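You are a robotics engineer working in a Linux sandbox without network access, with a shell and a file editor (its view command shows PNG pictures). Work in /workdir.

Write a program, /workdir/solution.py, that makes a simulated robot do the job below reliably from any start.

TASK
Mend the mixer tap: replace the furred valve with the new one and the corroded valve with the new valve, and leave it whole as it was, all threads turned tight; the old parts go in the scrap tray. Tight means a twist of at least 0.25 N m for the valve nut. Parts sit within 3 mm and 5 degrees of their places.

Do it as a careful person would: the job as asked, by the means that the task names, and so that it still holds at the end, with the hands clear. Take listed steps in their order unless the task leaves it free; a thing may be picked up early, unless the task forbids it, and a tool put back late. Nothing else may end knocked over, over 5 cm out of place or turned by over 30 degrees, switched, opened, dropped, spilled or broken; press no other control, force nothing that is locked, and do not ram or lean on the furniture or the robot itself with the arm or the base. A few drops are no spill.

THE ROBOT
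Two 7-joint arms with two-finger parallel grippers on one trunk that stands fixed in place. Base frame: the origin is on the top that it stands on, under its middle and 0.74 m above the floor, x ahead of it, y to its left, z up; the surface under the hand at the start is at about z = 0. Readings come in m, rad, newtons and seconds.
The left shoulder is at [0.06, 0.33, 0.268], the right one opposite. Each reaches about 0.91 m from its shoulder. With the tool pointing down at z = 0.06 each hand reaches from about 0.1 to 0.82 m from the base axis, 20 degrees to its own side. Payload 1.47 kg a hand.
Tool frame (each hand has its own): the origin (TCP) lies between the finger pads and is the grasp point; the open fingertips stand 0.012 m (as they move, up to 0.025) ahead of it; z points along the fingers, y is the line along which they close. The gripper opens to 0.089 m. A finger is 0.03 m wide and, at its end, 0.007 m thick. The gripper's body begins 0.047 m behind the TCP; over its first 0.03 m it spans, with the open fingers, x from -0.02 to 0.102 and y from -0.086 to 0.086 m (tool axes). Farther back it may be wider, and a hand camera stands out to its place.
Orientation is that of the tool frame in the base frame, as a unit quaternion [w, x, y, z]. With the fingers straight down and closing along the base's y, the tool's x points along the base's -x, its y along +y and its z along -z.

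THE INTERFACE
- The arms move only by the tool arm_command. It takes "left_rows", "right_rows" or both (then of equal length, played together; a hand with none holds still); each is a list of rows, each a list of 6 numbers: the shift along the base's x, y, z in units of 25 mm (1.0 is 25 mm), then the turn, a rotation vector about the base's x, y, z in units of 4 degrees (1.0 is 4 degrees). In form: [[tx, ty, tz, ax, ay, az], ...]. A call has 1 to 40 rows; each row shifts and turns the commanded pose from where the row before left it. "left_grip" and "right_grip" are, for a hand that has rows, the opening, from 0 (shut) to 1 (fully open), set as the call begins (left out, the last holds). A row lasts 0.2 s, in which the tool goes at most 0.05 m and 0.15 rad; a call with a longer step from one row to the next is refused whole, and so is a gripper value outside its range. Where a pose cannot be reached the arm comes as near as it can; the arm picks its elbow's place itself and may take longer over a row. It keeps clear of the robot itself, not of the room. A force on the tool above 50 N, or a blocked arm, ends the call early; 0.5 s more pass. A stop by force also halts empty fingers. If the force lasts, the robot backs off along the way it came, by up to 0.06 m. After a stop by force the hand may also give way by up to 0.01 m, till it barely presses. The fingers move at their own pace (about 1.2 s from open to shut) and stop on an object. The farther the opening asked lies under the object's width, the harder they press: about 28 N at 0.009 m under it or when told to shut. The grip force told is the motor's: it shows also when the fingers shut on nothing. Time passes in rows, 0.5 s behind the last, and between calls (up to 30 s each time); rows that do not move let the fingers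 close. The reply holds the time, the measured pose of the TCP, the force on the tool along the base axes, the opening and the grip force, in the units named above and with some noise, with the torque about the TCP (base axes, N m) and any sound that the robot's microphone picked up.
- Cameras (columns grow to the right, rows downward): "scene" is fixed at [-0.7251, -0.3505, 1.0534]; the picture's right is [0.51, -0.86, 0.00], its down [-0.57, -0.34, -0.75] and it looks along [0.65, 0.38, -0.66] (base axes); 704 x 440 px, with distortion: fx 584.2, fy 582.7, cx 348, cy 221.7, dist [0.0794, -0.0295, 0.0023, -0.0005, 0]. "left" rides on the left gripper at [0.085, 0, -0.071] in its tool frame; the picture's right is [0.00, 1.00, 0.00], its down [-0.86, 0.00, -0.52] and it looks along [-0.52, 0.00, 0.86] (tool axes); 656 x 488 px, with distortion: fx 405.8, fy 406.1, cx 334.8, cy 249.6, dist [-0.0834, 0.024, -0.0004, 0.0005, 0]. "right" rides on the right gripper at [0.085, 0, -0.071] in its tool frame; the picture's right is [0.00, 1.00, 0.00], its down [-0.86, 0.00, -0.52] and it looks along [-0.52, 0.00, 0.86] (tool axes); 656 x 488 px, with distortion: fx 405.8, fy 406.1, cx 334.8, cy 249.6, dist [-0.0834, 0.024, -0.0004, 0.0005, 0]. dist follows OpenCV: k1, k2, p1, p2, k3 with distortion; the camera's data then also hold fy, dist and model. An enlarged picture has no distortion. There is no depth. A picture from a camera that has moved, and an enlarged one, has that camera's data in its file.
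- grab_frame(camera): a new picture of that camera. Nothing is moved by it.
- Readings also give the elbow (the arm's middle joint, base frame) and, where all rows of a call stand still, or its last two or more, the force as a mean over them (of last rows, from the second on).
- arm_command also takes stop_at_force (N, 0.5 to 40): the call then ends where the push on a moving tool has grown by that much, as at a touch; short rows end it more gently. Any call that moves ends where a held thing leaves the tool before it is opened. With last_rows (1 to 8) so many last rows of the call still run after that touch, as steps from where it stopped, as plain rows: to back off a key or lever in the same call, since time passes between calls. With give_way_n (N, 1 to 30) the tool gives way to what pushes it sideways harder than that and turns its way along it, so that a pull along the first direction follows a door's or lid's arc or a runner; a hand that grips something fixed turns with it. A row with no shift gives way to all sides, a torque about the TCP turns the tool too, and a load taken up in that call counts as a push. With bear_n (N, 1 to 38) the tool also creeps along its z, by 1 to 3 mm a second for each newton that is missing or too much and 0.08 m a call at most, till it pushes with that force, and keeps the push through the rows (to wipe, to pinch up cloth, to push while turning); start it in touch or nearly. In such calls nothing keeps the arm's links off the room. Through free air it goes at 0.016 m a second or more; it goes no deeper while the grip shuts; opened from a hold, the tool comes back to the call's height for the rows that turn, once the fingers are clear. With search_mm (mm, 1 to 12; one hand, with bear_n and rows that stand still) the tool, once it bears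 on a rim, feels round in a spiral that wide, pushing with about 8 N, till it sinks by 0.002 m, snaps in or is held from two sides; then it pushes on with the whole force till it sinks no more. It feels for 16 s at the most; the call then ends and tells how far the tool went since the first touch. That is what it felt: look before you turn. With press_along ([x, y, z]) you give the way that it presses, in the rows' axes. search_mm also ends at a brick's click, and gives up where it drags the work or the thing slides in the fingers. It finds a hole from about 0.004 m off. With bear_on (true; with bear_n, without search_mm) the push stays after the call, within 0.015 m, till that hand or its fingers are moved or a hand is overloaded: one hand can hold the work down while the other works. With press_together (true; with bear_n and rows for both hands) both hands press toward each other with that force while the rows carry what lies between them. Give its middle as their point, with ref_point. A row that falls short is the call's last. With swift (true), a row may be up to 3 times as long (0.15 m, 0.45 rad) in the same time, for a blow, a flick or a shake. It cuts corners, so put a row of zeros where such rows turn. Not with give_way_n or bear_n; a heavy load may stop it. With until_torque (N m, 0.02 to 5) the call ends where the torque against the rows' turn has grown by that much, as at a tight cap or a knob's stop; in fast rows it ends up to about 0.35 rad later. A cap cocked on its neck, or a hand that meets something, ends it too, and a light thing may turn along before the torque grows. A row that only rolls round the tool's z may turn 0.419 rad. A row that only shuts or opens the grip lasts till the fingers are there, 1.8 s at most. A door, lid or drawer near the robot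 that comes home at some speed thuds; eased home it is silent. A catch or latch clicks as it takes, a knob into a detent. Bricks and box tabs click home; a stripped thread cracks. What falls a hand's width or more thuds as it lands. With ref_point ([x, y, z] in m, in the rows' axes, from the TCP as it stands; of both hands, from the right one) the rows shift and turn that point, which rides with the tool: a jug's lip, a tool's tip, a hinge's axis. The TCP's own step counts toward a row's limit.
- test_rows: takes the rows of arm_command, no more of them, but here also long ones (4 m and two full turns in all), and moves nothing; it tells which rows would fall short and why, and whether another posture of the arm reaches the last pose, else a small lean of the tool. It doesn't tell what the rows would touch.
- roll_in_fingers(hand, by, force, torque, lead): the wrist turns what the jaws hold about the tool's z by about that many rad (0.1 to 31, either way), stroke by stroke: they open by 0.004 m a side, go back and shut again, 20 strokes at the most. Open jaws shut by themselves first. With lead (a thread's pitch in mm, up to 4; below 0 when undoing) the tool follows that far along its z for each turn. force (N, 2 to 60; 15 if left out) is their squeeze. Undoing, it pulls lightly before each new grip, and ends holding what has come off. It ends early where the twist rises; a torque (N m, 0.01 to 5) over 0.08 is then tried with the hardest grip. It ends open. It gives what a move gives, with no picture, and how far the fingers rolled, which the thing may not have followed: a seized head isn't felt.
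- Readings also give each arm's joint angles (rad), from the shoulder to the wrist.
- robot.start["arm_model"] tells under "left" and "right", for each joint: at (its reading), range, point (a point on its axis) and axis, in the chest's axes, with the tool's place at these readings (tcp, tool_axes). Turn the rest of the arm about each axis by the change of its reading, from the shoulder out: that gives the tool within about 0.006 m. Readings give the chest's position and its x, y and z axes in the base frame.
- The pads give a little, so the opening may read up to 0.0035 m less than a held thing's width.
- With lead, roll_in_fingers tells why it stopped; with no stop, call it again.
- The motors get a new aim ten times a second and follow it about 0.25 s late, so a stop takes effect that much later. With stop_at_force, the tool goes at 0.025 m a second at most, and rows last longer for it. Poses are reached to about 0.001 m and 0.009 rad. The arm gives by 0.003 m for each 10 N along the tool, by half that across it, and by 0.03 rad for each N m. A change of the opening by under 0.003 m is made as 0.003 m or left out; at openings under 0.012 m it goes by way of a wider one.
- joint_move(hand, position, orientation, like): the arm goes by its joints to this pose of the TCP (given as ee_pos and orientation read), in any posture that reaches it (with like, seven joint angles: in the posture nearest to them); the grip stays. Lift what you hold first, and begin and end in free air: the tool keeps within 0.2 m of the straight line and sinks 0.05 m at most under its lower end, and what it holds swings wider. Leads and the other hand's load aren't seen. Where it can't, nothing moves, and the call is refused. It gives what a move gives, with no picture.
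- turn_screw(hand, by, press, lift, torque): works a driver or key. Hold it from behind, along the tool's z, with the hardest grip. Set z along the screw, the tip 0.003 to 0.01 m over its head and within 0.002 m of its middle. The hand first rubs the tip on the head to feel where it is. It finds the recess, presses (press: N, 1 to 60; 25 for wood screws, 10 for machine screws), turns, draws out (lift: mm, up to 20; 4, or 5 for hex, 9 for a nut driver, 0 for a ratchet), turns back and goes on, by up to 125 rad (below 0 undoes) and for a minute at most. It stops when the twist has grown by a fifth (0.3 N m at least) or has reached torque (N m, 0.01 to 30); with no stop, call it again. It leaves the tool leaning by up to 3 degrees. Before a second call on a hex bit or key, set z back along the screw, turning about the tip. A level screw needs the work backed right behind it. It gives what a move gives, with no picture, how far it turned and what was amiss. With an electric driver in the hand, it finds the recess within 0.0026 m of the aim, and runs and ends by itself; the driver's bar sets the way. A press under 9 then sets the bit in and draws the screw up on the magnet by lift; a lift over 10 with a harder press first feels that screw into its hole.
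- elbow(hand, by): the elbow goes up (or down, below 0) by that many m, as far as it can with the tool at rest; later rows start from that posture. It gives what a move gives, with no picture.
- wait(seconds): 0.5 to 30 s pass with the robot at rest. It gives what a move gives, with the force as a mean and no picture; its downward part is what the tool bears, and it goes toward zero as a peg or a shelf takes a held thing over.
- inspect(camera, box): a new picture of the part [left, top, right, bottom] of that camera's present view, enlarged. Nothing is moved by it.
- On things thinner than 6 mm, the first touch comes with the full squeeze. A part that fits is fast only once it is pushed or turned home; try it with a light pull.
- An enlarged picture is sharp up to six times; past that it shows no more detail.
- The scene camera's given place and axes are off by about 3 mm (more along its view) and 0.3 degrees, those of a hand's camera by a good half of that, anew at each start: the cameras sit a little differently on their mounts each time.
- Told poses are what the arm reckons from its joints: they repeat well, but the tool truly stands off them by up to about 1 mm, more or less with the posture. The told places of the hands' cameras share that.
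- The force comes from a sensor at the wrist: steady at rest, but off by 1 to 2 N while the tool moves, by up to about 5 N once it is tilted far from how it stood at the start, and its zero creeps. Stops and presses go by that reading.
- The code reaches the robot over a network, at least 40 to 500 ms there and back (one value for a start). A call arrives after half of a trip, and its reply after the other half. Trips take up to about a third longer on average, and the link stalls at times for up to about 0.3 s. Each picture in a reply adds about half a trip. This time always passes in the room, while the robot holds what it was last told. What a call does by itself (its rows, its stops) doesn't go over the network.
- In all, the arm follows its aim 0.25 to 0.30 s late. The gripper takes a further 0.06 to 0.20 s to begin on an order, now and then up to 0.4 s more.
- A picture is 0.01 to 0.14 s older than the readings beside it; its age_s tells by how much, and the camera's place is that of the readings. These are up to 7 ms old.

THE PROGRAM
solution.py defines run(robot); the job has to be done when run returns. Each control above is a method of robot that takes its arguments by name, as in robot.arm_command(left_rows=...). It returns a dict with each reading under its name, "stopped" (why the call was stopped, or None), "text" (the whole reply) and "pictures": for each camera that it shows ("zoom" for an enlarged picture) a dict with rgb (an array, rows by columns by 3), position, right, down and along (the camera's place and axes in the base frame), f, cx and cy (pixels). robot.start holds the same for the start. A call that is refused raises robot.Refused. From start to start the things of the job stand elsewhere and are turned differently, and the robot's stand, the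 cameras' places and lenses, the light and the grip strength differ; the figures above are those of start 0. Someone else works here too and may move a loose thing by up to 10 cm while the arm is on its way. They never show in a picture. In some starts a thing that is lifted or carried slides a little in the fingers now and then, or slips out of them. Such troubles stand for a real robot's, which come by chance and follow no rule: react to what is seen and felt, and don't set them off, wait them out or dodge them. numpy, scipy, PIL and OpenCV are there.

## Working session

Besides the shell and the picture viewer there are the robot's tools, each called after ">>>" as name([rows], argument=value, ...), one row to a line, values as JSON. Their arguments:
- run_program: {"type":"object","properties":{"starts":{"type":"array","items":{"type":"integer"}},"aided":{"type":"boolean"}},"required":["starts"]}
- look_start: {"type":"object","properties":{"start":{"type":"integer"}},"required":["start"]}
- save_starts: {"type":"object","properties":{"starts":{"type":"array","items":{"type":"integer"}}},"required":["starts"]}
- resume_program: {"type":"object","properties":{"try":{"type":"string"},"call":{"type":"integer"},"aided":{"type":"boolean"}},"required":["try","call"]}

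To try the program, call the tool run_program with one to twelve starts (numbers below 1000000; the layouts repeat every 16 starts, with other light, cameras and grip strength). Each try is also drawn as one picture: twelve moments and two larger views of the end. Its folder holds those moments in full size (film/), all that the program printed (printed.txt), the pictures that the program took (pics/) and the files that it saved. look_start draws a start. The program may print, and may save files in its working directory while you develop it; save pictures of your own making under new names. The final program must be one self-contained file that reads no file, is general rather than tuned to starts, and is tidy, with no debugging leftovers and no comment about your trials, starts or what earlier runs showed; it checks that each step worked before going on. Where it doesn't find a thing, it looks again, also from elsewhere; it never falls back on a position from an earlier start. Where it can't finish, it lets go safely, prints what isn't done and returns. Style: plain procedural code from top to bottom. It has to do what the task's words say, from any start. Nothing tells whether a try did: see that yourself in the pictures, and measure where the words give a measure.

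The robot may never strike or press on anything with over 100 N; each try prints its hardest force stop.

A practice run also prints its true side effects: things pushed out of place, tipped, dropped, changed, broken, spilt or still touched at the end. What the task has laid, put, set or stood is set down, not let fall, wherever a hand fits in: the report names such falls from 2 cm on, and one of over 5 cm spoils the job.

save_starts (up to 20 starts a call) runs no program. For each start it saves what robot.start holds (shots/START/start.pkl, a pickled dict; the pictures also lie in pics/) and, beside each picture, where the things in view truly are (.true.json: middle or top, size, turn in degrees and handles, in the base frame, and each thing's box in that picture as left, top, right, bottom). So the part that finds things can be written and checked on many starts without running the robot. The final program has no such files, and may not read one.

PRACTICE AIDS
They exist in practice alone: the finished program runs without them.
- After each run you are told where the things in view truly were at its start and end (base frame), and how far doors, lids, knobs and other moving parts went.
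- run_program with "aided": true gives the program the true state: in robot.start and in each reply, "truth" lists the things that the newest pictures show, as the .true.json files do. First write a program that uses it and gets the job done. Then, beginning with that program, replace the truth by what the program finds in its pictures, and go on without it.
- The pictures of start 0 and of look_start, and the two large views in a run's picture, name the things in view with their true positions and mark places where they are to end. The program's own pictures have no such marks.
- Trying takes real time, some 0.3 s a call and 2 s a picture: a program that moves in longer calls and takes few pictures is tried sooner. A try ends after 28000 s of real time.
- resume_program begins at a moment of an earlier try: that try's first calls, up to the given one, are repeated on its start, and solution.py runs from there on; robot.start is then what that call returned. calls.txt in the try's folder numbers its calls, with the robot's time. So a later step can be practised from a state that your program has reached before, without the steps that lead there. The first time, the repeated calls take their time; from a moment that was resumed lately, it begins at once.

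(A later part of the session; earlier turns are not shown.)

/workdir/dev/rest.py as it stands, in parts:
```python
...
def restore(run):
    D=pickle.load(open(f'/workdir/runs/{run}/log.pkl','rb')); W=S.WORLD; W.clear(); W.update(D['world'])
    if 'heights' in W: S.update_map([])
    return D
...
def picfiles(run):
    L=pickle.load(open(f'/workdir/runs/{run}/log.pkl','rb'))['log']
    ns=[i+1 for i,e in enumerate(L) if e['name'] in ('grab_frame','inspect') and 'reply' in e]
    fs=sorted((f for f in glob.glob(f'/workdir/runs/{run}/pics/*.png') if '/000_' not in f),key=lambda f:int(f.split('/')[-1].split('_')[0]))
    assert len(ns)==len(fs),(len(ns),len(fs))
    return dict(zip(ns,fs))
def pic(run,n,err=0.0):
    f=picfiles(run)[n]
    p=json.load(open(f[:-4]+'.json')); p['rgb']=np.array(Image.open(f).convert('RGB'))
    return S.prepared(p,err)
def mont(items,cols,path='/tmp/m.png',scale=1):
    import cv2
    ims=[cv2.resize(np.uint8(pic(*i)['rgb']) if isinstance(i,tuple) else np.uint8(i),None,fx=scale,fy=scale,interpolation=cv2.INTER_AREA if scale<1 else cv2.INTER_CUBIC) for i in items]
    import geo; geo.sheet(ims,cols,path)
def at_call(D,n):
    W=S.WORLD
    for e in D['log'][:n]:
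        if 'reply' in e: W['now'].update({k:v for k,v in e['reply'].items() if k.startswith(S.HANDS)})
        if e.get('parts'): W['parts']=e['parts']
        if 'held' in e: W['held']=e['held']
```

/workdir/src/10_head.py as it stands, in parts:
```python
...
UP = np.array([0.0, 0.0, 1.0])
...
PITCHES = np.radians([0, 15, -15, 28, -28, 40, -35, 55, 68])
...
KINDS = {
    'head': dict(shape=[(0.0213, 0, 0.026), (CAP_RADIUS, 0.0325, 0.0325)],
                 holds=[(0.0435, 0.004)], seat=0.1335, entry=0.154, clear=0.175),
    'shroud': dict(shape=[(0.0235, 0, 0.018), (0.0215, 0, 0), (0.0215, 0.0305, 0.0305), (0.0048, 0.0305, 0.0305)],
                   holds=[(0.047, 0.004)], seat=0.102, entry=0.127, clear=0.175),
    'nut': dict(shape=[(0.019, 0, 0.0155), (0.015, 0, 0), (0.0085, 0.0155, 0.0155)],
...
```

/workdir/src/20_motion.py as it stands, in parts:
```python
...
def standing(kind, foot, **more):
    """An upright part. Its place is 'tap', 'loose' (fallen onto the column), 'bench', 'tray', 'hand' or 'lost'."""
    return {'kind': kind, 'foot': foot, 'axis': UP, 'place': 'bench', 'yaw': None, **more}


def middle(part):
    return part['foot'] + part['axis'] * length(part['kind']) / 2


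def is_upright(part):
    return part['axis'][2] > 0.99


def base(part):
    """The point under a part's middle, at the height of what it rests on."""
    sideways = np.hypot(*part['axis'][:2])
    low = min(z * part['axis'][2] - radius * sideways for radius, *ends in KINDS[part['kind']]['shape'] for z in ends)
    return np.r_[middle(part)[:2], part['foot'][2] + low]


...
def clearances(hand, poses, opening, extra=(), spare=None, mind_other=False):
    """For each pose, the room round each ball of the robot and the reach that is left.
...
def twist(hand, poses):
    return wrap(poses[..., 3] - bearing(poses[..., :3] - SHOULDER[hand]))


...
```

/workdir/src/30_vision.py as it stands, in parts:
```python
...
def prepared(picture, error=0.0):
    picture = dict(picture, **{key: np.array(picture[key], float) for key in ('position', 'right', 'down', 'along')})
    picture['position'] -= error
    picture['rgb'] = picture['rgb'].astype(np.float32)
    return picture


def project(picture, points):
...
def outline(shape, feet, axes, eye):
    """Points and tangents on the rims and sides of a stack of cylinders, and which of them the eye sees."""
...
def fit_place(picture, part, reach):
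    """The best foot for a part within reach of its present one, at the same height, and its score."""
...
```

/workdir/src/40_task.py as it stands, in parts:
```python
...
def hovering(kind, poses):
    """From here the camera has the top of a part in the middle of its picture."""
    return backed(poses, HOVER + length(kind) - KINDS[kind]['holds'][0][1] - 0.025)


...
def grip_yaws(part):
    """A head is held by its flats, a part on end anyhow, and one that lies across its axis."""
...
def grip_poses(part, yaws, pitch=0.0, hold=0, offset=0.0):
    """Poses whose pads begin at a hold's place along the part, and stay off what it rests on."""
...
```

```bash
cd /workdir && tail -62 runs/026_start17/printed.txt | cut -c1-210
```

```text
  459 r 856 JM [0.3134 -0.3113 0.2801 -15 0] j3 0.01 F[-0.1 -0.1 -0.2] Tz -0.01 op 0.0619 g 0 travel<go_over<pick_up<fit 
  460 r 858 JM [0.1928 -0.1137 0.2800 31 -0] j3 0.03 F[0.1 0.1 -0.1] Tz 0.01 op 0.0619 g 0 travel<go_over<pick_up<fit 
  462 r 860 4 [0.1938 -0.1146 0.2329 32 0] j3 0.03 F[-0.2 0.4 0.0] Tz 0.00 op 0.0619 g 0 travel<go_over<pick_up<fit 
  464 pic right snap<look_again<pick_up<fit
   FIT hot shroud [ 0.1974 -0.1101  0.1378] score 0.52 truth ('tap shroud', [0.196, -0.112, 0.136], 31)
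  465 r 863 1 [0.1942 -0.1112 0.2329 32 0] j3 0.04 F[-0.1 0.0 -0.1] Tz 0.01 op 0.0619 g 0 straight<pick_up<fit 
  466 r 869 25 [0.1942 -0.1110 0.1562 31 -0] j3 0.05 F[-0.2 0.0 0.0] Tz 0.00 op 0.0619 g 0 feel_down<close_on<pick_up<fit 
  467 r 871 1 [0.1944 -0.1110 0.1565 31 0] j3 0.05 F[-0.1 0.0 0.1] Tz 0.00 op 0.0475 g 28 set_jaws<close_on<pick_up<fit 
  468 r 873 6 [0.1943 -0.1109 0.2187 32 0] j3 0.03 F[0.0 -0.1 -0.4] Tz 0.00 op 0.0475 g 28 straight<pick_up<fit 
  470 l 877 2 [0.2997 0.0885 0.3501 70 0] j3 0.02 F[0.0 -0.3 -0.1] Tz 0.00 op 0.0888 g 0 retire<make_room<travel<park 
  471 l 879 JM [0.3869 0.2369 0.3497 99 -0] j3 -0.00 F[0.0 -0.2 0.0] Tz 0.00 op 0.0888 g 0 retire<make_room<travel<park 
  472 l 881 JM [0.3910 0.4075 0.3502 128 0] j3 -0.01 F[0.1 -0.3 0.0] Tz 0.00 op 0.0888 g 0 retire<make_room<travel<park 
  474 l 883 6 [0.5046 0.4491 0.3794 129 0] j3 -0.02 F[-0.1 -0.3 0.0] Tz 0.00 op 0.0888 g 0 retire<make_room<travel<park 
  476 r 887 11 [0.3248 0.1316 0.1455 60 -30] j3 0.04 F[-0.7 0.2 -0.4] Tz 0.05 op 0.0475 g 28 travel<park<fit 
  478 pic right snap<park<fit
  479 r 889 4 [0.2934 0.0756 0.0785 60 -30] j3 0.01 F[-0.2 0.5 -0.3] Tz 0.03 op 0.0475 g 28 straight<park<fit 
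  480 r 894 20 [0.2934 0.0756 0.0333 60 -30] j3 0.01 F[-0.5 0.6 -0.5] Tz 0.05 op 0.0475 g 27 feel_down<set_down<park<fit stopped in row 17 (right hand): touch
  481 r 895 1 [0.2935 0.0757 0.0335 60 -30] j3 0.01 F[-0.4 0.4 0.0] Tz 0.04 op 0.0616 g 0 set_jaws<let_go<set_down<park 
  482 r 897 3 [0.3127 0.1075 0.0998 60 -30] j3 0.02 F[-0.6 0.3 0.0] Tz 0.06 op 0.0616 g 0 straight<let_go<set_down<park 
  484 r 902 11 [0.2298 -0.0352 0.2801 70 -0] j3 0.03 F[0.1 -0.1 0.1] Tz 0.00 op 0.0616 g 0 retire<make_room<travel<go_over 
  485 r 904 JM [0.3832 -0.2242 0.2798 18 -0] j3 0.01 F[0.1 0.4 0.1] Tz 0.00 op 0.0616 g 0 retire<make_room<travel<go_over 
  487 r 906 5 [0.3877 -0.2415 0.3798 15 -0] j3 -0.01 F[0.0 0.2 0.2] Tz 0.00 op 0.0616 g 0 retire<make_room<travel<go_over 
  489 l 908 6 [0.3951 0.4196 0.2799 129 -0] j3 -0.01 F[0.0 -0.3 0.1] Tz 0.00 op 0.0619 g 0 travel<go_over<pick_up<fit 
  490 l 910 JM [0.3945 0.2367 0.2799 46 0] j3 0.02 F[0.1 -0.3 -0.1] Tz 0.00 op 0.0619 g 0 travel<go_over<pick_up<fit 
  491 l 913 JM [0.2896 0.0695 0.2802 -45 0] j3 0.03 F[0.1 -0.4 0.1] Tz 0.00 op 0.0619 g 0 travel<go_over<pick_up<fit 
  493 l 915 7 [0.2900 0.0709 0.1056 -45 -0] j3 0.05 F[0.0 -0.3 0.2] Tz 0.01 op 0.0619 g 0 travel<go_over<pick_up<fit 
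  495 pic left snap<look_again<pick_up<fit
   FIT hot shroud [0.2838 0.0704 0.0152] score 0.44 truth ('tap shroud', [0.289, 0.067, 0.015], 0)
  497 l 919 3 [0.2841 0.0692 0.1054 -45 0] j3 0.06 F[0.0 -0.3 0.1] Tz 0.01 op 0.0619 g 0 travel<go_over<pick_up<fit 
  499 pic left snap<look_again<pick_up<fit
   FIT hot shroud [0.2843 0.0706 0.0152] score 0.38 truth ('tap shroud', [0.289, 0.067, 0.015], 0)
the hot shroud is not where it was
  501 l 923 8 [0.2654 0.1027 0.2550 -60 31] j3 -0.13 F[0.1 0.0 0.1] Tz 0.00 op 0.0888 g 0 travel<view<_seek<seek 
  502 pic left snap<view<_seek<seek
  504 l 928 11 [0.3845 0.1415 0.2948 0 16] j3 0.20 F[-0.1 -0.5 -0.1] Tz 0.03 op 0.0888 g 0 travel<view<_seek<seek 
  505 pic left snap<view<_seek<seek
  507 l 932 9 [0.3121 0.0536 0.1331 -30 1] j3 0.26 F[0.0 -0.1 0.2] Tz 0.00 op 0.0888 g 0 travel<view<_seek<seek 
  508 pic left snap<view<_seek<seek
  510 l 936 11 [0.2884 0.0408 0.1333 -90 1] j3 0.18 F[0.1 -0.3 0.0] Tz 0.00 op 0.0888 g 0 travel<view<_seek<seek 
  511 pic left snap<view<_seek<seek
   free 0.76 [0.288 0.065 0.018] [0.13 0.   0.99]
   free 0.78 [0.289 0.065 0.018] [ 0.08 -0.02  1.  ]
   free 0.79 [0.289 0.066 0.018] [ 0.07 -0.02  1.  ]
   TRUE {'name': 'tap shroud', 'centre': [0.289, 0.067, 0.015], 'size': [0.047, 0.047, 0.03], 'yaw': -152.0, 'tilt': 0, 'foot_top_z': [0.0, 0.031]} fit 0.79 [0.2891 0.0655 0.0176] [ 0.07 -0.02  1.  ]
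   SEEK hot shroud lost at [0.284 0.07  0.   ] -> bench [0.2891 0.0655 0.0176] tilt 0 truth ('tap shroud', [0.289, 0.067, 0.015], 0, -152.0)
  513 l 941 9 [0.2893 0.0651 0.1077 -60 0] j3 0.23 F[-0.1 -0.3 0.2] Tz 0.00 op 0.0619 g 0 travel<go_over<pick_up<fit 
  515 pic left snap<look_again<pick_up<fit
   FIT hot shroud [0.2907 0.0648 0.0176] score 0.57 truth ('tap shroud', [0.289, 0.067, 0.015], 0)
  516 l 943 1 [0.2910 0.0653 0.1075 -60 -0] j3 0.24 F[-0.1 -0.2 0.0] Tz 0.01 op 0.0619 g 0 straight<pick_up<fit 
  517 l 949 25 [0.2906 0.0652 0.0318 -60 -0] j3 0.25 F[-0.1 -0.2 -0.1] Tz 0.00 op 0.0619 g 0 feel_down<close_on<pick_up<fit 
  518 l 951 1 [0.2907 0.0651 0.0320 -60 0] j3 0.25 F[0.0 -0.3 0.1] Tz 0.00 op 0.0468 g 27 set_jaws<close_on<pick_up<fit 
  519 l 953 4 [0.2909 0.0647 0.0766 -60 0] j3 0.25 F[0.0 -0.3 -0.1] Tz 0.00 op 0.0468 g 0 straight<pick_up<fit 
  521 r 955 3 [0.3877 -0.2414 0.3798 15 -0] j3 -0.01 F[0.0 0.3 0.3] Tz 0.00 op 0.0616 g 0 retire<make_room<travel<carry_over stopped in row 1 (left hand): the held thing left the tool
not finished: the right arm was stopped on its way
  523 l 957 5 [0.2890 0.0702 0.1599 -60 -0] j3 0.23 F[-0.1 -0.2 -0.2] Tz 0.00 op 0.0000 g 23 travel<park<stand_back 
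  524 l 959 1 [0.2891 0.0701 0.1597 -60 -0] j3 0.23 F[0.0 -0.3 -0.1] Tz 0.00 op 0.0616 g 0 set_jaws<check_hold<travel<park 
  525 l 961 3 [0.2897 0.0704 0.2206 -60 -0] j3 0.21 F[-0.1 -0.2 -0.2] Tz 0.00 op 0.0616 g 0 straight<check_hold<travel<park 
  527 l 963 2 [0.2897 0.0706 0.2189 -60 -0] j3 0.21 F[-0.1 -0.3 -0.2] Tz 0.00 op 0.0616 g 0 retire<withdraw<stand_back 
  528 l 964 JM [0.3050 0.0848 0.2201 -56 0] j3 -0.01 F[-0.1 -0.2 -0.2] Tz 0.00 op 0.0616 g 0 retire<withdraw<stand_back 
  530 l 967 7 [0.3011 0.0895 0.3801 -56 0] j3 0.01 F[0.0 -0.5 -0.4] Tz 0.00 op 0.0616 g 0 retire<withdraw<stand_back 
cpu 76
                                                                                                                                                                                                                  
```

```bash
cd /workdir && grep -n "SEEK new" runs/026_start48/printed.txt | cut -c1-20; awk '/SEEK new valve/{c++} c>=1' runs/026_start48/printed.txt | grep -v "free\|view<\|TRUE" | cut -c1-200 | head -90
```

```text
262:   SEEK new valv
315:   SEEK new valv
352:   SEEK new valv
   SEEK new valve lost at [0.455 0.239 0.   ] -> bench [0.5061 0.2991 0.0124] tilt 87 truth ('new valve', [0.505, 0.301, 0.012], 90, 143.0)
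  310 r 501 6 [0.3855 -0.0051 0.3801 -12 -0] j3 0.01 F[0.0 0.1 -0.2] Tz 0.02 op 0.0888 g 0 retire<make_room<travel<go_over 
  312 l 507 25 [0.5291 0.3284 0.1092 51 -28] j3 0.03 F[0.0 0.9 0.2] Tz 0.04 op 0.0384 g 0 travel<go_over<pick_up<fit 
  314 pic left snap<look_again<pick_up<fit
   FIT new valve [0.5067 0.2992 0.0124] score 0.73 truth ('new valve', [0.505, 0.301, 0.012], 90)
  315 l 508 1 [0.5299 0.3280 0.1089 51 -28] j3 0.03 F[-0.1 0.8 0.5] Tz 0.05 op 0.0384 g 0 straight<pick_up<fit 
  316 l 514 27 [0.5033 0.2963 0.0312 51 -28] j3 0.06 F[-0.1 1.0 0.3] Tz 0.05 op 0.0384 g 0 feel_down<close_on<pick_up<fit 
  317 l 515 1 [0.5034 0.2965 0.0314 51 -28] j3 0.06 F[-0.1 0.9 0.3] Tz 0.04 op 0.0384 g 0 settle<close_on<pick_up<fit 
  318 l 516 1 [0.5041 0.2973 0.0314 51 -28] j3 0.06 F[-0.3 0.9 0.5] Tz 0.06 op 0.0384 g 0 settle<close_on<pick_up<fit 
  319 l 517 1 [0.5039 0.2956 0.0312 51 -28] j3 0.06 F[-0.2 1.0 0.4] Tz 0.05 op 0.0384 g 0 settle<close_on<pick_up<fit 
  320 l 518 1 [0.5051 0.2963 0.0313 51 -28] j3 0.06 F[-0.3 1.0 0.6] Tz 0.05 op 0.0244 g 28 set_jaws<close_on<pick_up<fit 
  321 l 520 4 [0.5051 0.2957 0.0770 51 -28] j3 0.05 F[-0.2 0.8 -0.3] Tz 0.04 op 0.0244 g 28 straight<pick_up<fit 
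  323 l 533 29 [0.5149 0.3150 0.0952 -120 59] j3 0.24 F[0.0 0.8 -0.2] Tz 0.04 op 0.0239 g 28 travel<park<fit 
  325 pic left snap<park<fit
  327 l 536 9 [0.5228 0.3566 0.0963 -105 60] j3 0.20 F[-0.1 0.9 0.0] Tz 0.04 op 0.0239 g 28 travel<park<fit 
  329 pic left snap<park<fit
  330 l 538 4 [0.4958 0.2485 0.0760 -105 60] j3 0.29 F[-0.1 0.9 -0.1] Tz 0.03 op 0.0239 g 28 straight<park<fit 
  331 l 542 20 [0.4952 0.2482 0.0308 -105 60] j3 0.28 F[0.0 1.0 0.9] Tz 0.03 op 0.0239 g 28 feel_down<set_down<park<fit stopped in row 18 (left hand): touch
  332 l 543 1 [0.4952 0.2482 0.0307 -105 60] j3 0.28 F[0.0 0.9 0.4] Tz 0.03 op 0.0391 g 0 set_jaws<let_go<set_down<park 
  333 l 545 3 [0.5138 0.3220 0.0742 -105 60] j3 0.24 F[-0.1 0.6 0.3] Tz 0.03 op 0.0391 g 0 straight<let_go<set_down<park 
  335 l 550 10 [0.3598 0.3362 0.1397 -102 -1] j3 0.35 F[0.0 1.1 0.4] Tz 0.00 op 0.0391 g 0 retire<make_room<travel<go_over 
  336 l 552 JM [0.3280 0.4641 0.1402 -74 0] j3 0.00 F[0.2 0.7 0.4] Tz -0.01 op 0.0391 g 0 retire<make_room<travel<go_over 
  338 l 554 9 [0.3545 0.5001 0.3803 -74 -0] j3 -0.03 F[-0.1 0.9 0.2] Tz -0.01 op 0.0391 g 0 retire<make_room<travel<go_over 
  340 r 558 15 [0.4901 0.2296 0.1407 45 -0] j3 0.14 F[-0.1 -0.2 -0.1] Tz 0.03 op 0.0389 g 0 travel<go_over<pick_up<fit 
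  342 pic right snap<look_again<pick_up<fit
   FIT new valve [0.49   0.2318 0.033 ] score 0.80 truth ('new valve', [0.49, 0.231, 0.033], 0)
  343 r 559 1 [0.4901 0.2320 0.1418 45 -0] j3 0.14 F[-0.1 -0.2 -0.2] Tz 0.02 op 0.0389 g 0 straight<pick_up<fit 
  344 r 565 27 [0.4903 0.2322 0.0537 45 -0] j3 0.13 F[0.0 -0.3 0.0] Tz 0.01 op 0.0389 g 0 feel_down<close_on<pick_up<fit 
  345 r 567 1 [0.4903 0.2321 0.0537 45 0] j3 0.14 F[-0.1 -0.2 0.1] Tz 0.02 op 0.0161 g 28 set_jaws<close_on<pick_up<fit 
  346 r 568 4 [0.4901 0.2317 0.0987 45 -0] j3 0.14 F[-0.5 -0.1 -0.9] Tz 0.02 op 0.0161 g 28 straight<pick_up<fit 
  348 l 570 3 [0.3204 0.4791 0.3795 -74 -0] j3 -0.03 F[0.1 0.9 0.4] Tz 0.00 op 0.0391 g 0 retire<make_room<travel<carry_over 
  349 l 572 JM [0.1622 0.6118 0.3800 -34 0] j3 0.03 F[0.0 1.2 0.4] Tz 0.00 op 0.0391 g 0 retire<make_room<travel<carry_over 
  350 l 574 JM [-0.0440 0.6115 0.3797 6 0] j3 -0.07 F[-0.1 1.1 0.2] Tz 0.00 op 0.0391 g 0 retire<make_room<travel<carry_over 
  351 l 575 JM [-0.2002 0.4798 0.3797 46 0] j3 -0.08 F[0.0 1.1 0.3] Tz 0.00 op 0.0391 g 0 retire<make_room<travel<carry_over 
  353 l 578 10 [-0.4417 0.6201 0.3805 46 -0] j3 -0.12 F[0.2 1.0 0.3] Tz 0.00 op 0.0391 g 0 retire<make_room<travel<carry_over 
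  355 r 581 8 [0.4419 0.1696 0.3189 45 -0] j3 0.17 F[0.0 -0.2 -0.8] Tz 0.01 op 0.0161 g 28 travel<carry_over<put_on<fit 
  356 r 582 3 [0.4420 0.1696 0.3188 45 -0] j3 0.16 F[-0.1 -0.2 -0.4] Tz 0.01 op 0.0276 g 0 travel<carry_over<put_on<fit heard: thud
   DROP new valve [ 0.442  0.17   0.319  0.789 -0.001]
  357 r 583 1 [0.4420 0.1696 0.3188 45 -0] j3 0.16 F[-0.1 -0.2 -0.3] Tz 0.01 op 0.0389 g 0 set_jaws<check_hold<travel<carry_over 
  358 r 584 1 [0.4420 0.1696 0.3188 45 -0] j3 0.16 F[-0.1 -0.2 -0.4] Tz 0.02 op 0.0389 g 0 straight<check_hold<travel<carry_over 
the new valve slipped out of the fingers
   SEEK new valve lost at [0.442 0.17  0.   ] -> bench [0.4169 0.2191 0.0136] tilt 89 truth ('new valve', [0.417, 0.218, 0.012], 90, -178.0)
  372 r 608 13 [0.3496 0.0148 0.3778 81 0] j3 0.15 F[0.0 0.0 -0.2] Tz 0.02 op 0.0888 g 0 retire<make_room<travel<go_over 
  373 r 608 JM [0.3786 -0.0112 0.3794 78 0] j3 0.11 F[0.0 -0.1 -0.1] Tz 0.01 op 0.0888 g 0 retire<make_room<travel<go_over 
  375 r 610 3 [0.3845 -0.0048 0.3795 77 -0] j3 0.11 F[-0.1 -0.4 -0.2] Tz 0.02 op 0.0888 g 0 retire<make_room<travel<go_over 
  377 l 613 9 [-0.2011 0.4803 0.3807 46 -0] j3 -0.09 F[-0.1 1.0 0.3] Tz 0.00 op 0.0391 g 0 travel<go_over<pick_up<fit 
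  378 l 615 JM [0.0178 0.6273 0.3803 64 -0] j3 -0.02 F[0.1 1.0 -0.1] Tz 0.00 op 0.0391 g 0 travel<go_over<pick_up<fit 
  379 l 617 JM [0.2676 0.5460 0.3806 83 0] j3 -0.01 F[0.1 1.0 0.3] Tz 0.00 op 0.0391 g 0 travel<go_over<pick_up<fit 
  380 l 620 JM [0.3523 0.2655 0.3803 103 -0] j3 0.00 F[0.1 1.2 0.2] Tz 0.00 op 0.0391 g 0 travel<go_over<pick_up<fit 
  382 l 623 14 [0.4064 0.2553 0.1111 104 -28] j3 -0.35 F[0.0 1.2 0.5] Tz -0.02 op 0.0391 g 0 travel<go_over<pick_up<fit 
  384 pic left snap<look_again<pick_up<fit
   FIT new valve [0.4189 0.2196 0.0136] score 0.75 truth ('new valve', [0.417, 0.218, 0.012], 90)
  385 l 624 1 [0.4082 0.2548 0.1115 103 -28] j3 -0.35 F[-0.1 1.3 0.3] Tz -0.02 op 0.0391 g 0 straight<pick_up<fit 
  386 l 630 27 [0.4167 0.2143 0.0335 103 -28] j3 -0.29 F[0.0 1.1 0.6] Tz -0.02 op 0.0391 g 0 feel_down<close_on<pick_up<fit 
  387 l 631 1 [0.4179 0.2151 0.0334 103 -28] j3 -0.29 F[-0.2 1.3 0.6] Tz -0.01 op 0.0391 g 0 settle<close_on<pick_up<fit 
  388 l 633 1 [0.4178 0.2151 0.0338 104 -28] j3 -0.29 F[-0.4 0.7 2.0] Tz -0.01 op 0.0253 g 28 set_jaws<close_on<pick_up<fit 
  389 l 635 4 [0.4181 0.2144 0.0788 104 -28] j3 -0.30 F[-0.1 0.9 -0.3] Tz -0.01 op 0.0248 g 28 straight<pick_up<fit 
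  391 l 642 10 [0.4402 0.2321 0.1394 58 -10] j3 -0.27 F[0.0 1.2 -0.2] Tz 0.02 op 0.0248 g 28 travel<park<fit 
  393 l 647 3 [0.4402 0.2322 0.1395 56 -37] j3 -0.36 F[-0.2 1.2 0.2] Tz 0.08 op 0.0368 g 0 travel<park<fit heard: thud
   DROP new valve [ 0.44   0.232  0.14   0.985 -0.641]
  394 l 648 1 [0.4403 0.2322 0.1394 56 -37] j3 -0.36 F[0.0 1.0 0.1] Tz 0.06 op 0.0396 g 0 set_jaws<check_hold<travel<park 
  395 l 650 3 [0.4402 0.2316 0.2207 56 -37] j3 -0.36 F[0.1 0.9 0.3] Tz 0.04 op 0.0396 g 0 straight<check_hold<travel<park 
the new valve slipped out of the fingers
  397 r 652 5 [0.3000 -0.0893 0.3495 77 -0] j3 0.02 F[0.0 -0.3 -0.6] Tz 0.01 op 0.0888 g 0 retire<make_room<travel<view 
  398 r 654 JM [0.3885 -0.2425 0.3493 47 -0] j3 -0.00 F[-0.2 -0.2 -0.3] Tz 0.02 op 0.0888 g 0 retire<make_room<travel<view 
  400 r 655 3 [0.3881 -0.2414 0.3803 47 0] j3 0.00 F[0.0 -0.2 -0.3] Tz 0.02 op 0.0888 g 0 retire<make_room<travel<view 
   SEEK new valve lost at [0.44  0.232 0.   ] -> bench [0.3961 0.1471 0.0115] tilt 88 truth ('new valve', [0.395, 0.149, 0.012], 90, -62.0)
not finished: the new valve cannot be reached
cpu 71
                                                                                                                                                                                                        
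```

```bash
cd /workdir/dev && cat > c7.py <<'E'
from rest import *
import cv2
run='026_start17'; D=restore(run); W=S.WORLD
ims=[]
for n,foot in ((495,[0.2838,0.0704,0]),(499,[0.2843,0.0706,0]),(515,[0.2907,0.0648,0])):
    p=pic(run,n); im=np.uint8(p['rgb']).copy()
    c=S.project(p,np.array([0.289,0.067,0.015])).astype(int)
    big=cv2.resize(im,None,fx=3,fy=3,interpolation=cv2.INTER_CUBIC); raw=big.copy()
    for f,col in ((foot,(255,0,0)),([0.289,0.067,0],(0,255,0))):
        pts,_,seen=S.outline(S.KINDS['shroud']['shape'],np.array([f],float),S.UP[None],p['position'])
        for q in S.project(p,pts[seen]): cv2.circle(big,tuple((q*3+1).astype(int)),1,col,-1)
    for b in (raw,big): ims.append(b[3*c[1]-240:3*c[1]+240,3*c[0]-240:3*c[0]+240])
mont(ims[::2]+ims[1::2],3)
D=restore('026_start48'); parts=W['parts']; at_call(D,len(D['log'])-3); W['parts']=parts
for p in parts: print(p['name'],p['place'],S.middle(p),p['axis'])
p=[q for q in parts if q['name']=='new valve' and not S.is_upright(q)][0]
for hand in S.HANDS:
  for pitch in S.PITCHES[:7]:
    poses=S.grip_poses(p,S.grip_yaws(p),pitch,2,0)
    g=S.clearances(hand,poses,0.039,spare=S.base(p)); g2=S.clearances(hand,S.hovering('valve',poses),0.039,spare=S.base(p))
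    print(hand,np.degrees(pitch),(g.min(1)*1000).round(),g.argmin(1),(g2.min(1)*1000).round(),np.degrees(S.twist(hand,poses)).round())
E
python c7.py
```

```text
hot head bench [0.295 0.253 0.014] [0. 0. 1.]
hot shroud bench [0.371 0.255 0.017] [0. 0. 1.]
hot nut bench [0.34  0.171 0.008] [0. 0. 1.]
hot valve tray [ 0.057 -0.141  0.037] [0. 0. 1.]
cold head tap [0.155 0.013 0.15 ] [0. 0. 1.]
cold shroud tap [0.155 0.013 0.117] [0. 0. 1.]
cold nut tap [0.155 0.013 0.111] [0. 0. 1.]
cold valve tap [0.155 0.013 0.121] [0. 0. 1.]
new valve bench [0.396 0.147 0.012] [-0.881 -0.471  0.043]
new valve bench [0.266 0.538 0.033] [0. 0. 1.]
left 0.0 [-19. -19. -17. -19. -19. -17.] [13 13 13  5  5  5] [-6. -5. -2. 11. 13. 10.] [-125. -136. -114.   55.   44.   66.]
left 14.999999999999998 [-17. -19. -10. -19. -15. -19.] [13 13 13  5  4  5] [11.  5. 18. 19. 21. 16.] [-125. -137. -114.   56.   44.   67.]
left -14.999999999999998 [-20. -15. -19. -17. -19. -10.] [16 12 13  5  5  5] [-31. -33.  -8.  11.   5.  18.] [-124. -136. -113.   55.   43.   66.]
left 28.0 [-13. -19.  -7. -35. -28. -32.] [13 13 12 17 17 17] [ 18.   5.  28. -10. -18. -21.] [-125. -137. -114.   56.   45.   68.]
left -28.0 [-35. -28. -32. -13. -19.  -7.] [17 17 17  5  5  4] [-10. -18. -21.  18.   5.  28.] [-124. -135. -112.   55.   43.   66.]
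left 40.0 [-10. -18.  -5. -45. -47. -40.] [12 13 11 17 18 17] [ 21.   5.  37. -29. -30. -32.] [-126. -137. -114.   56.   45.   68.]
left -35.0 [-47. -39. -42. -11. -19.  -6.] [17 18 17  4  5  2] [-23. -35. -43.  20.   6.  34.] [-124. -135. -112.   55.   43.   66.]
right 0.0 [-19. -19. -17. -19. -19. -17.] [13 13 13  5  5  5] [-6. -5. -2. 11. 13. 10.] [154. 142. 165. -26. -38. -15.]
right 14.999999999999998 [-17. -19. -10. -19. -15. -19.] [13 13 13  5  4  5] [11.  5. 18. 19. 21. 16.] [154. 143. 165. -26. -38. -15.]
right -14.999999999999998 [-20. -15. -19. -17. -19. -10.] [16 12 13  5  5  5] [-31. -33.  -8.  11.   5.  18.] [154. 142. 165. -26. -37. -15.]
right 28.0 [-13. -19.  -7. -35. -28. -32.] [13 13 12 17 17 17] [-33. -18. -43. -10. -18. -21.] [154. 143. 165. -27. -38. -15.]
right -28.0 [-35. -28. -32. -13. -19.  -7.] [17 17 17  5  5  4] [-10. -18. -21. -33. -18. -43.] [153. 142. 165. -26. -37. -15.]
right 40.0 [-38. -27. -49. -45. -47. -40.] [27 25 27 17 18 17] [ -94.  -74. -107.  -29.  -30.  -32.] [154. 143. 165. -27. -38. -15.]
right -35.0 [-47. -39. -42. -18. -23. -28.] [17 18 17 27 25 27] [-23. -35. -43. -69. -51. -81.] [153. 142. 165. -26. -37. -15.]
```

View /tmp/m.png

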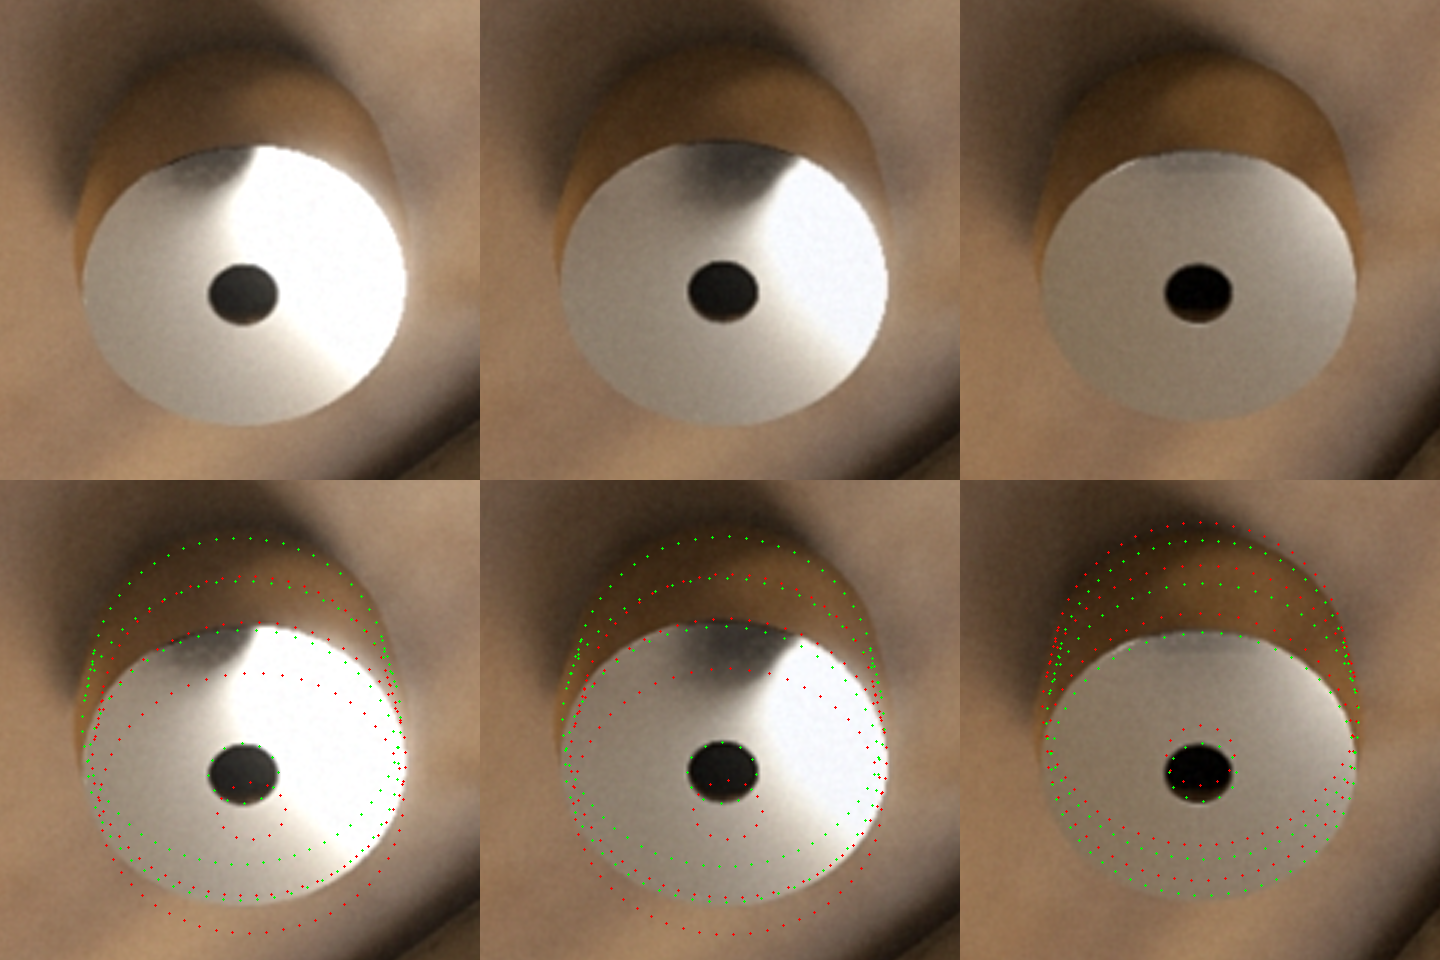

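```bash
cd /workdir && ls runs | sed 's/_start.*//' | uniq -c | tr '\n' ' '; du -sh runs; cd dev && cat > index.py <<'E'
from rest import *
import os
def build():
    old=pickle.load(open('/tmp/index.pkl','rb')) if os.path.exists('/tmp/index.pkl') else []
    done={e['run'] for e in old}
    for d in sorted(glob.glob('/workdir/runs/*')):
        run=os.path.basename(d)
        if run in done or int(run[:3])<24 or not os.path.exists(d+'/log.pkl'): continue
        D=pickle.load(open(d+'/log.pkl','rb'))
        try: files=picfiles(run)
        except AssertionError as e: print(run,'mismatch',e); continue
        for n,f in files.items():
            e=D['log'][n-1]
            if e['reply'].get('truth') and e['args']['camera']!='scene':
                old.append(dict(run=run,n=n,file=f,who=e['who'],truth=e['reply']['truth'],hand=e['args']['camera'],held=bool(e['held'])))
    pickle.dump(old,open('/tmp/index.pkl','wb')); return old
def load(e):
    p=json.load(open(e['file'][:-4]+'.json')); p['rgb']=np.array(Image.open(e['file']).convert('RGB')); return S.prepared(p)
def kind_of(t):
    n=t['name']
    return 'head' if 'head' in n else 'shroud' if 'shroud' in n else 'nut' if 'nut' in n else 'valve' if 'valve' in n and 'block' not in n else None
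if __name__=='__main__':
    I=build(); import collections
    print(len(I),collections.Counter(e['who'].split('<')[1] for e in I))
E
python index.py; cat > c8.py <<'E'
from index import *
I=build()
H=0.0305
shapes={'old':S.KINDS['shroud']['shape'],
 'solid':[(0.0235,0,0),(0.022,0,H),(0.0048,H,H)],
 'solid2':[(0.0228,0,H),(0.0048,H,H)],
 'top':[(0.022,H,H),(0.0048,H,H)],
 'top2':[(0.0223,H,H),(0.0048,H,H)],}
res={k:[] for k in shapes}
rng=np.random.default_rng(0)
for e in I:
    if 'look_again' not in e['who']: continue
    p=load(e)
    for t in e['truth']:
        if kind_of(t)=='shroud' and t['centre'][2]<0.02 and t['tilt']==0 and np.linalg.norm(t['centre']-p['position'])<0.22 and np.abs(S.project(p,np.array(t['centre']))-[328,244]).max()<120:
            foot=np.array(t['centre'])*[1,1,0]; off=rng.uniform(-0.01,0.01,3)*[1,1,0]
            for k,sh in shapes.items():
                S.KINDS['shroud']['shape']=sh
                f,s=S.fit_place(p,S.standing('shroud',foot+off),0.025)
                res[k].append((np.linalg.norm(f-foot)*1000,s))
for k,r in res.items():
    r=np.array(r); print(k,len(r),'err',np.percentile(r[:,0],[50,90,100]),'score',np.percentile(r[:,1],[0,10,50,100]))
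E
python c8.py
```

```text
      1 002       1 003       1 004       1 005       1 006       1 007       1 008       1 009       1 010       1 011       1 012       1 013       1 014       1 015       1 016       1 017       1 018       2 019       2 020       1 021       1 022       1 023      12 024       6 025       6 026 887M	runs
950 Counter({'view': 332, 'park': 116, 'measure_column': 115, 'look_again': 109, 'pick_up': 87, 'put_on': 72, 'pull_off': 51, 'scrap': 41, 'see_tray': 16, 'tap_pictures': 11})
old 22 err [1.917 5.486 6.887] score [0.376 0.422 0.707 0.817]
solid 22 err [2.187 3.213 4.073] score [0.519 0.605 0.741 0.95 ]
solid2 22 err [1.966 3.776 4.898] score [0.559 0.578 0.636 0.879]
top 22 err [2.128 2.913 4.44 ] score [0.797 0.81  1.135 1.49 ]
top2 22 err [1.97  3.218 4.71 ] score [0.662 0.676 0.978 1.407]
```

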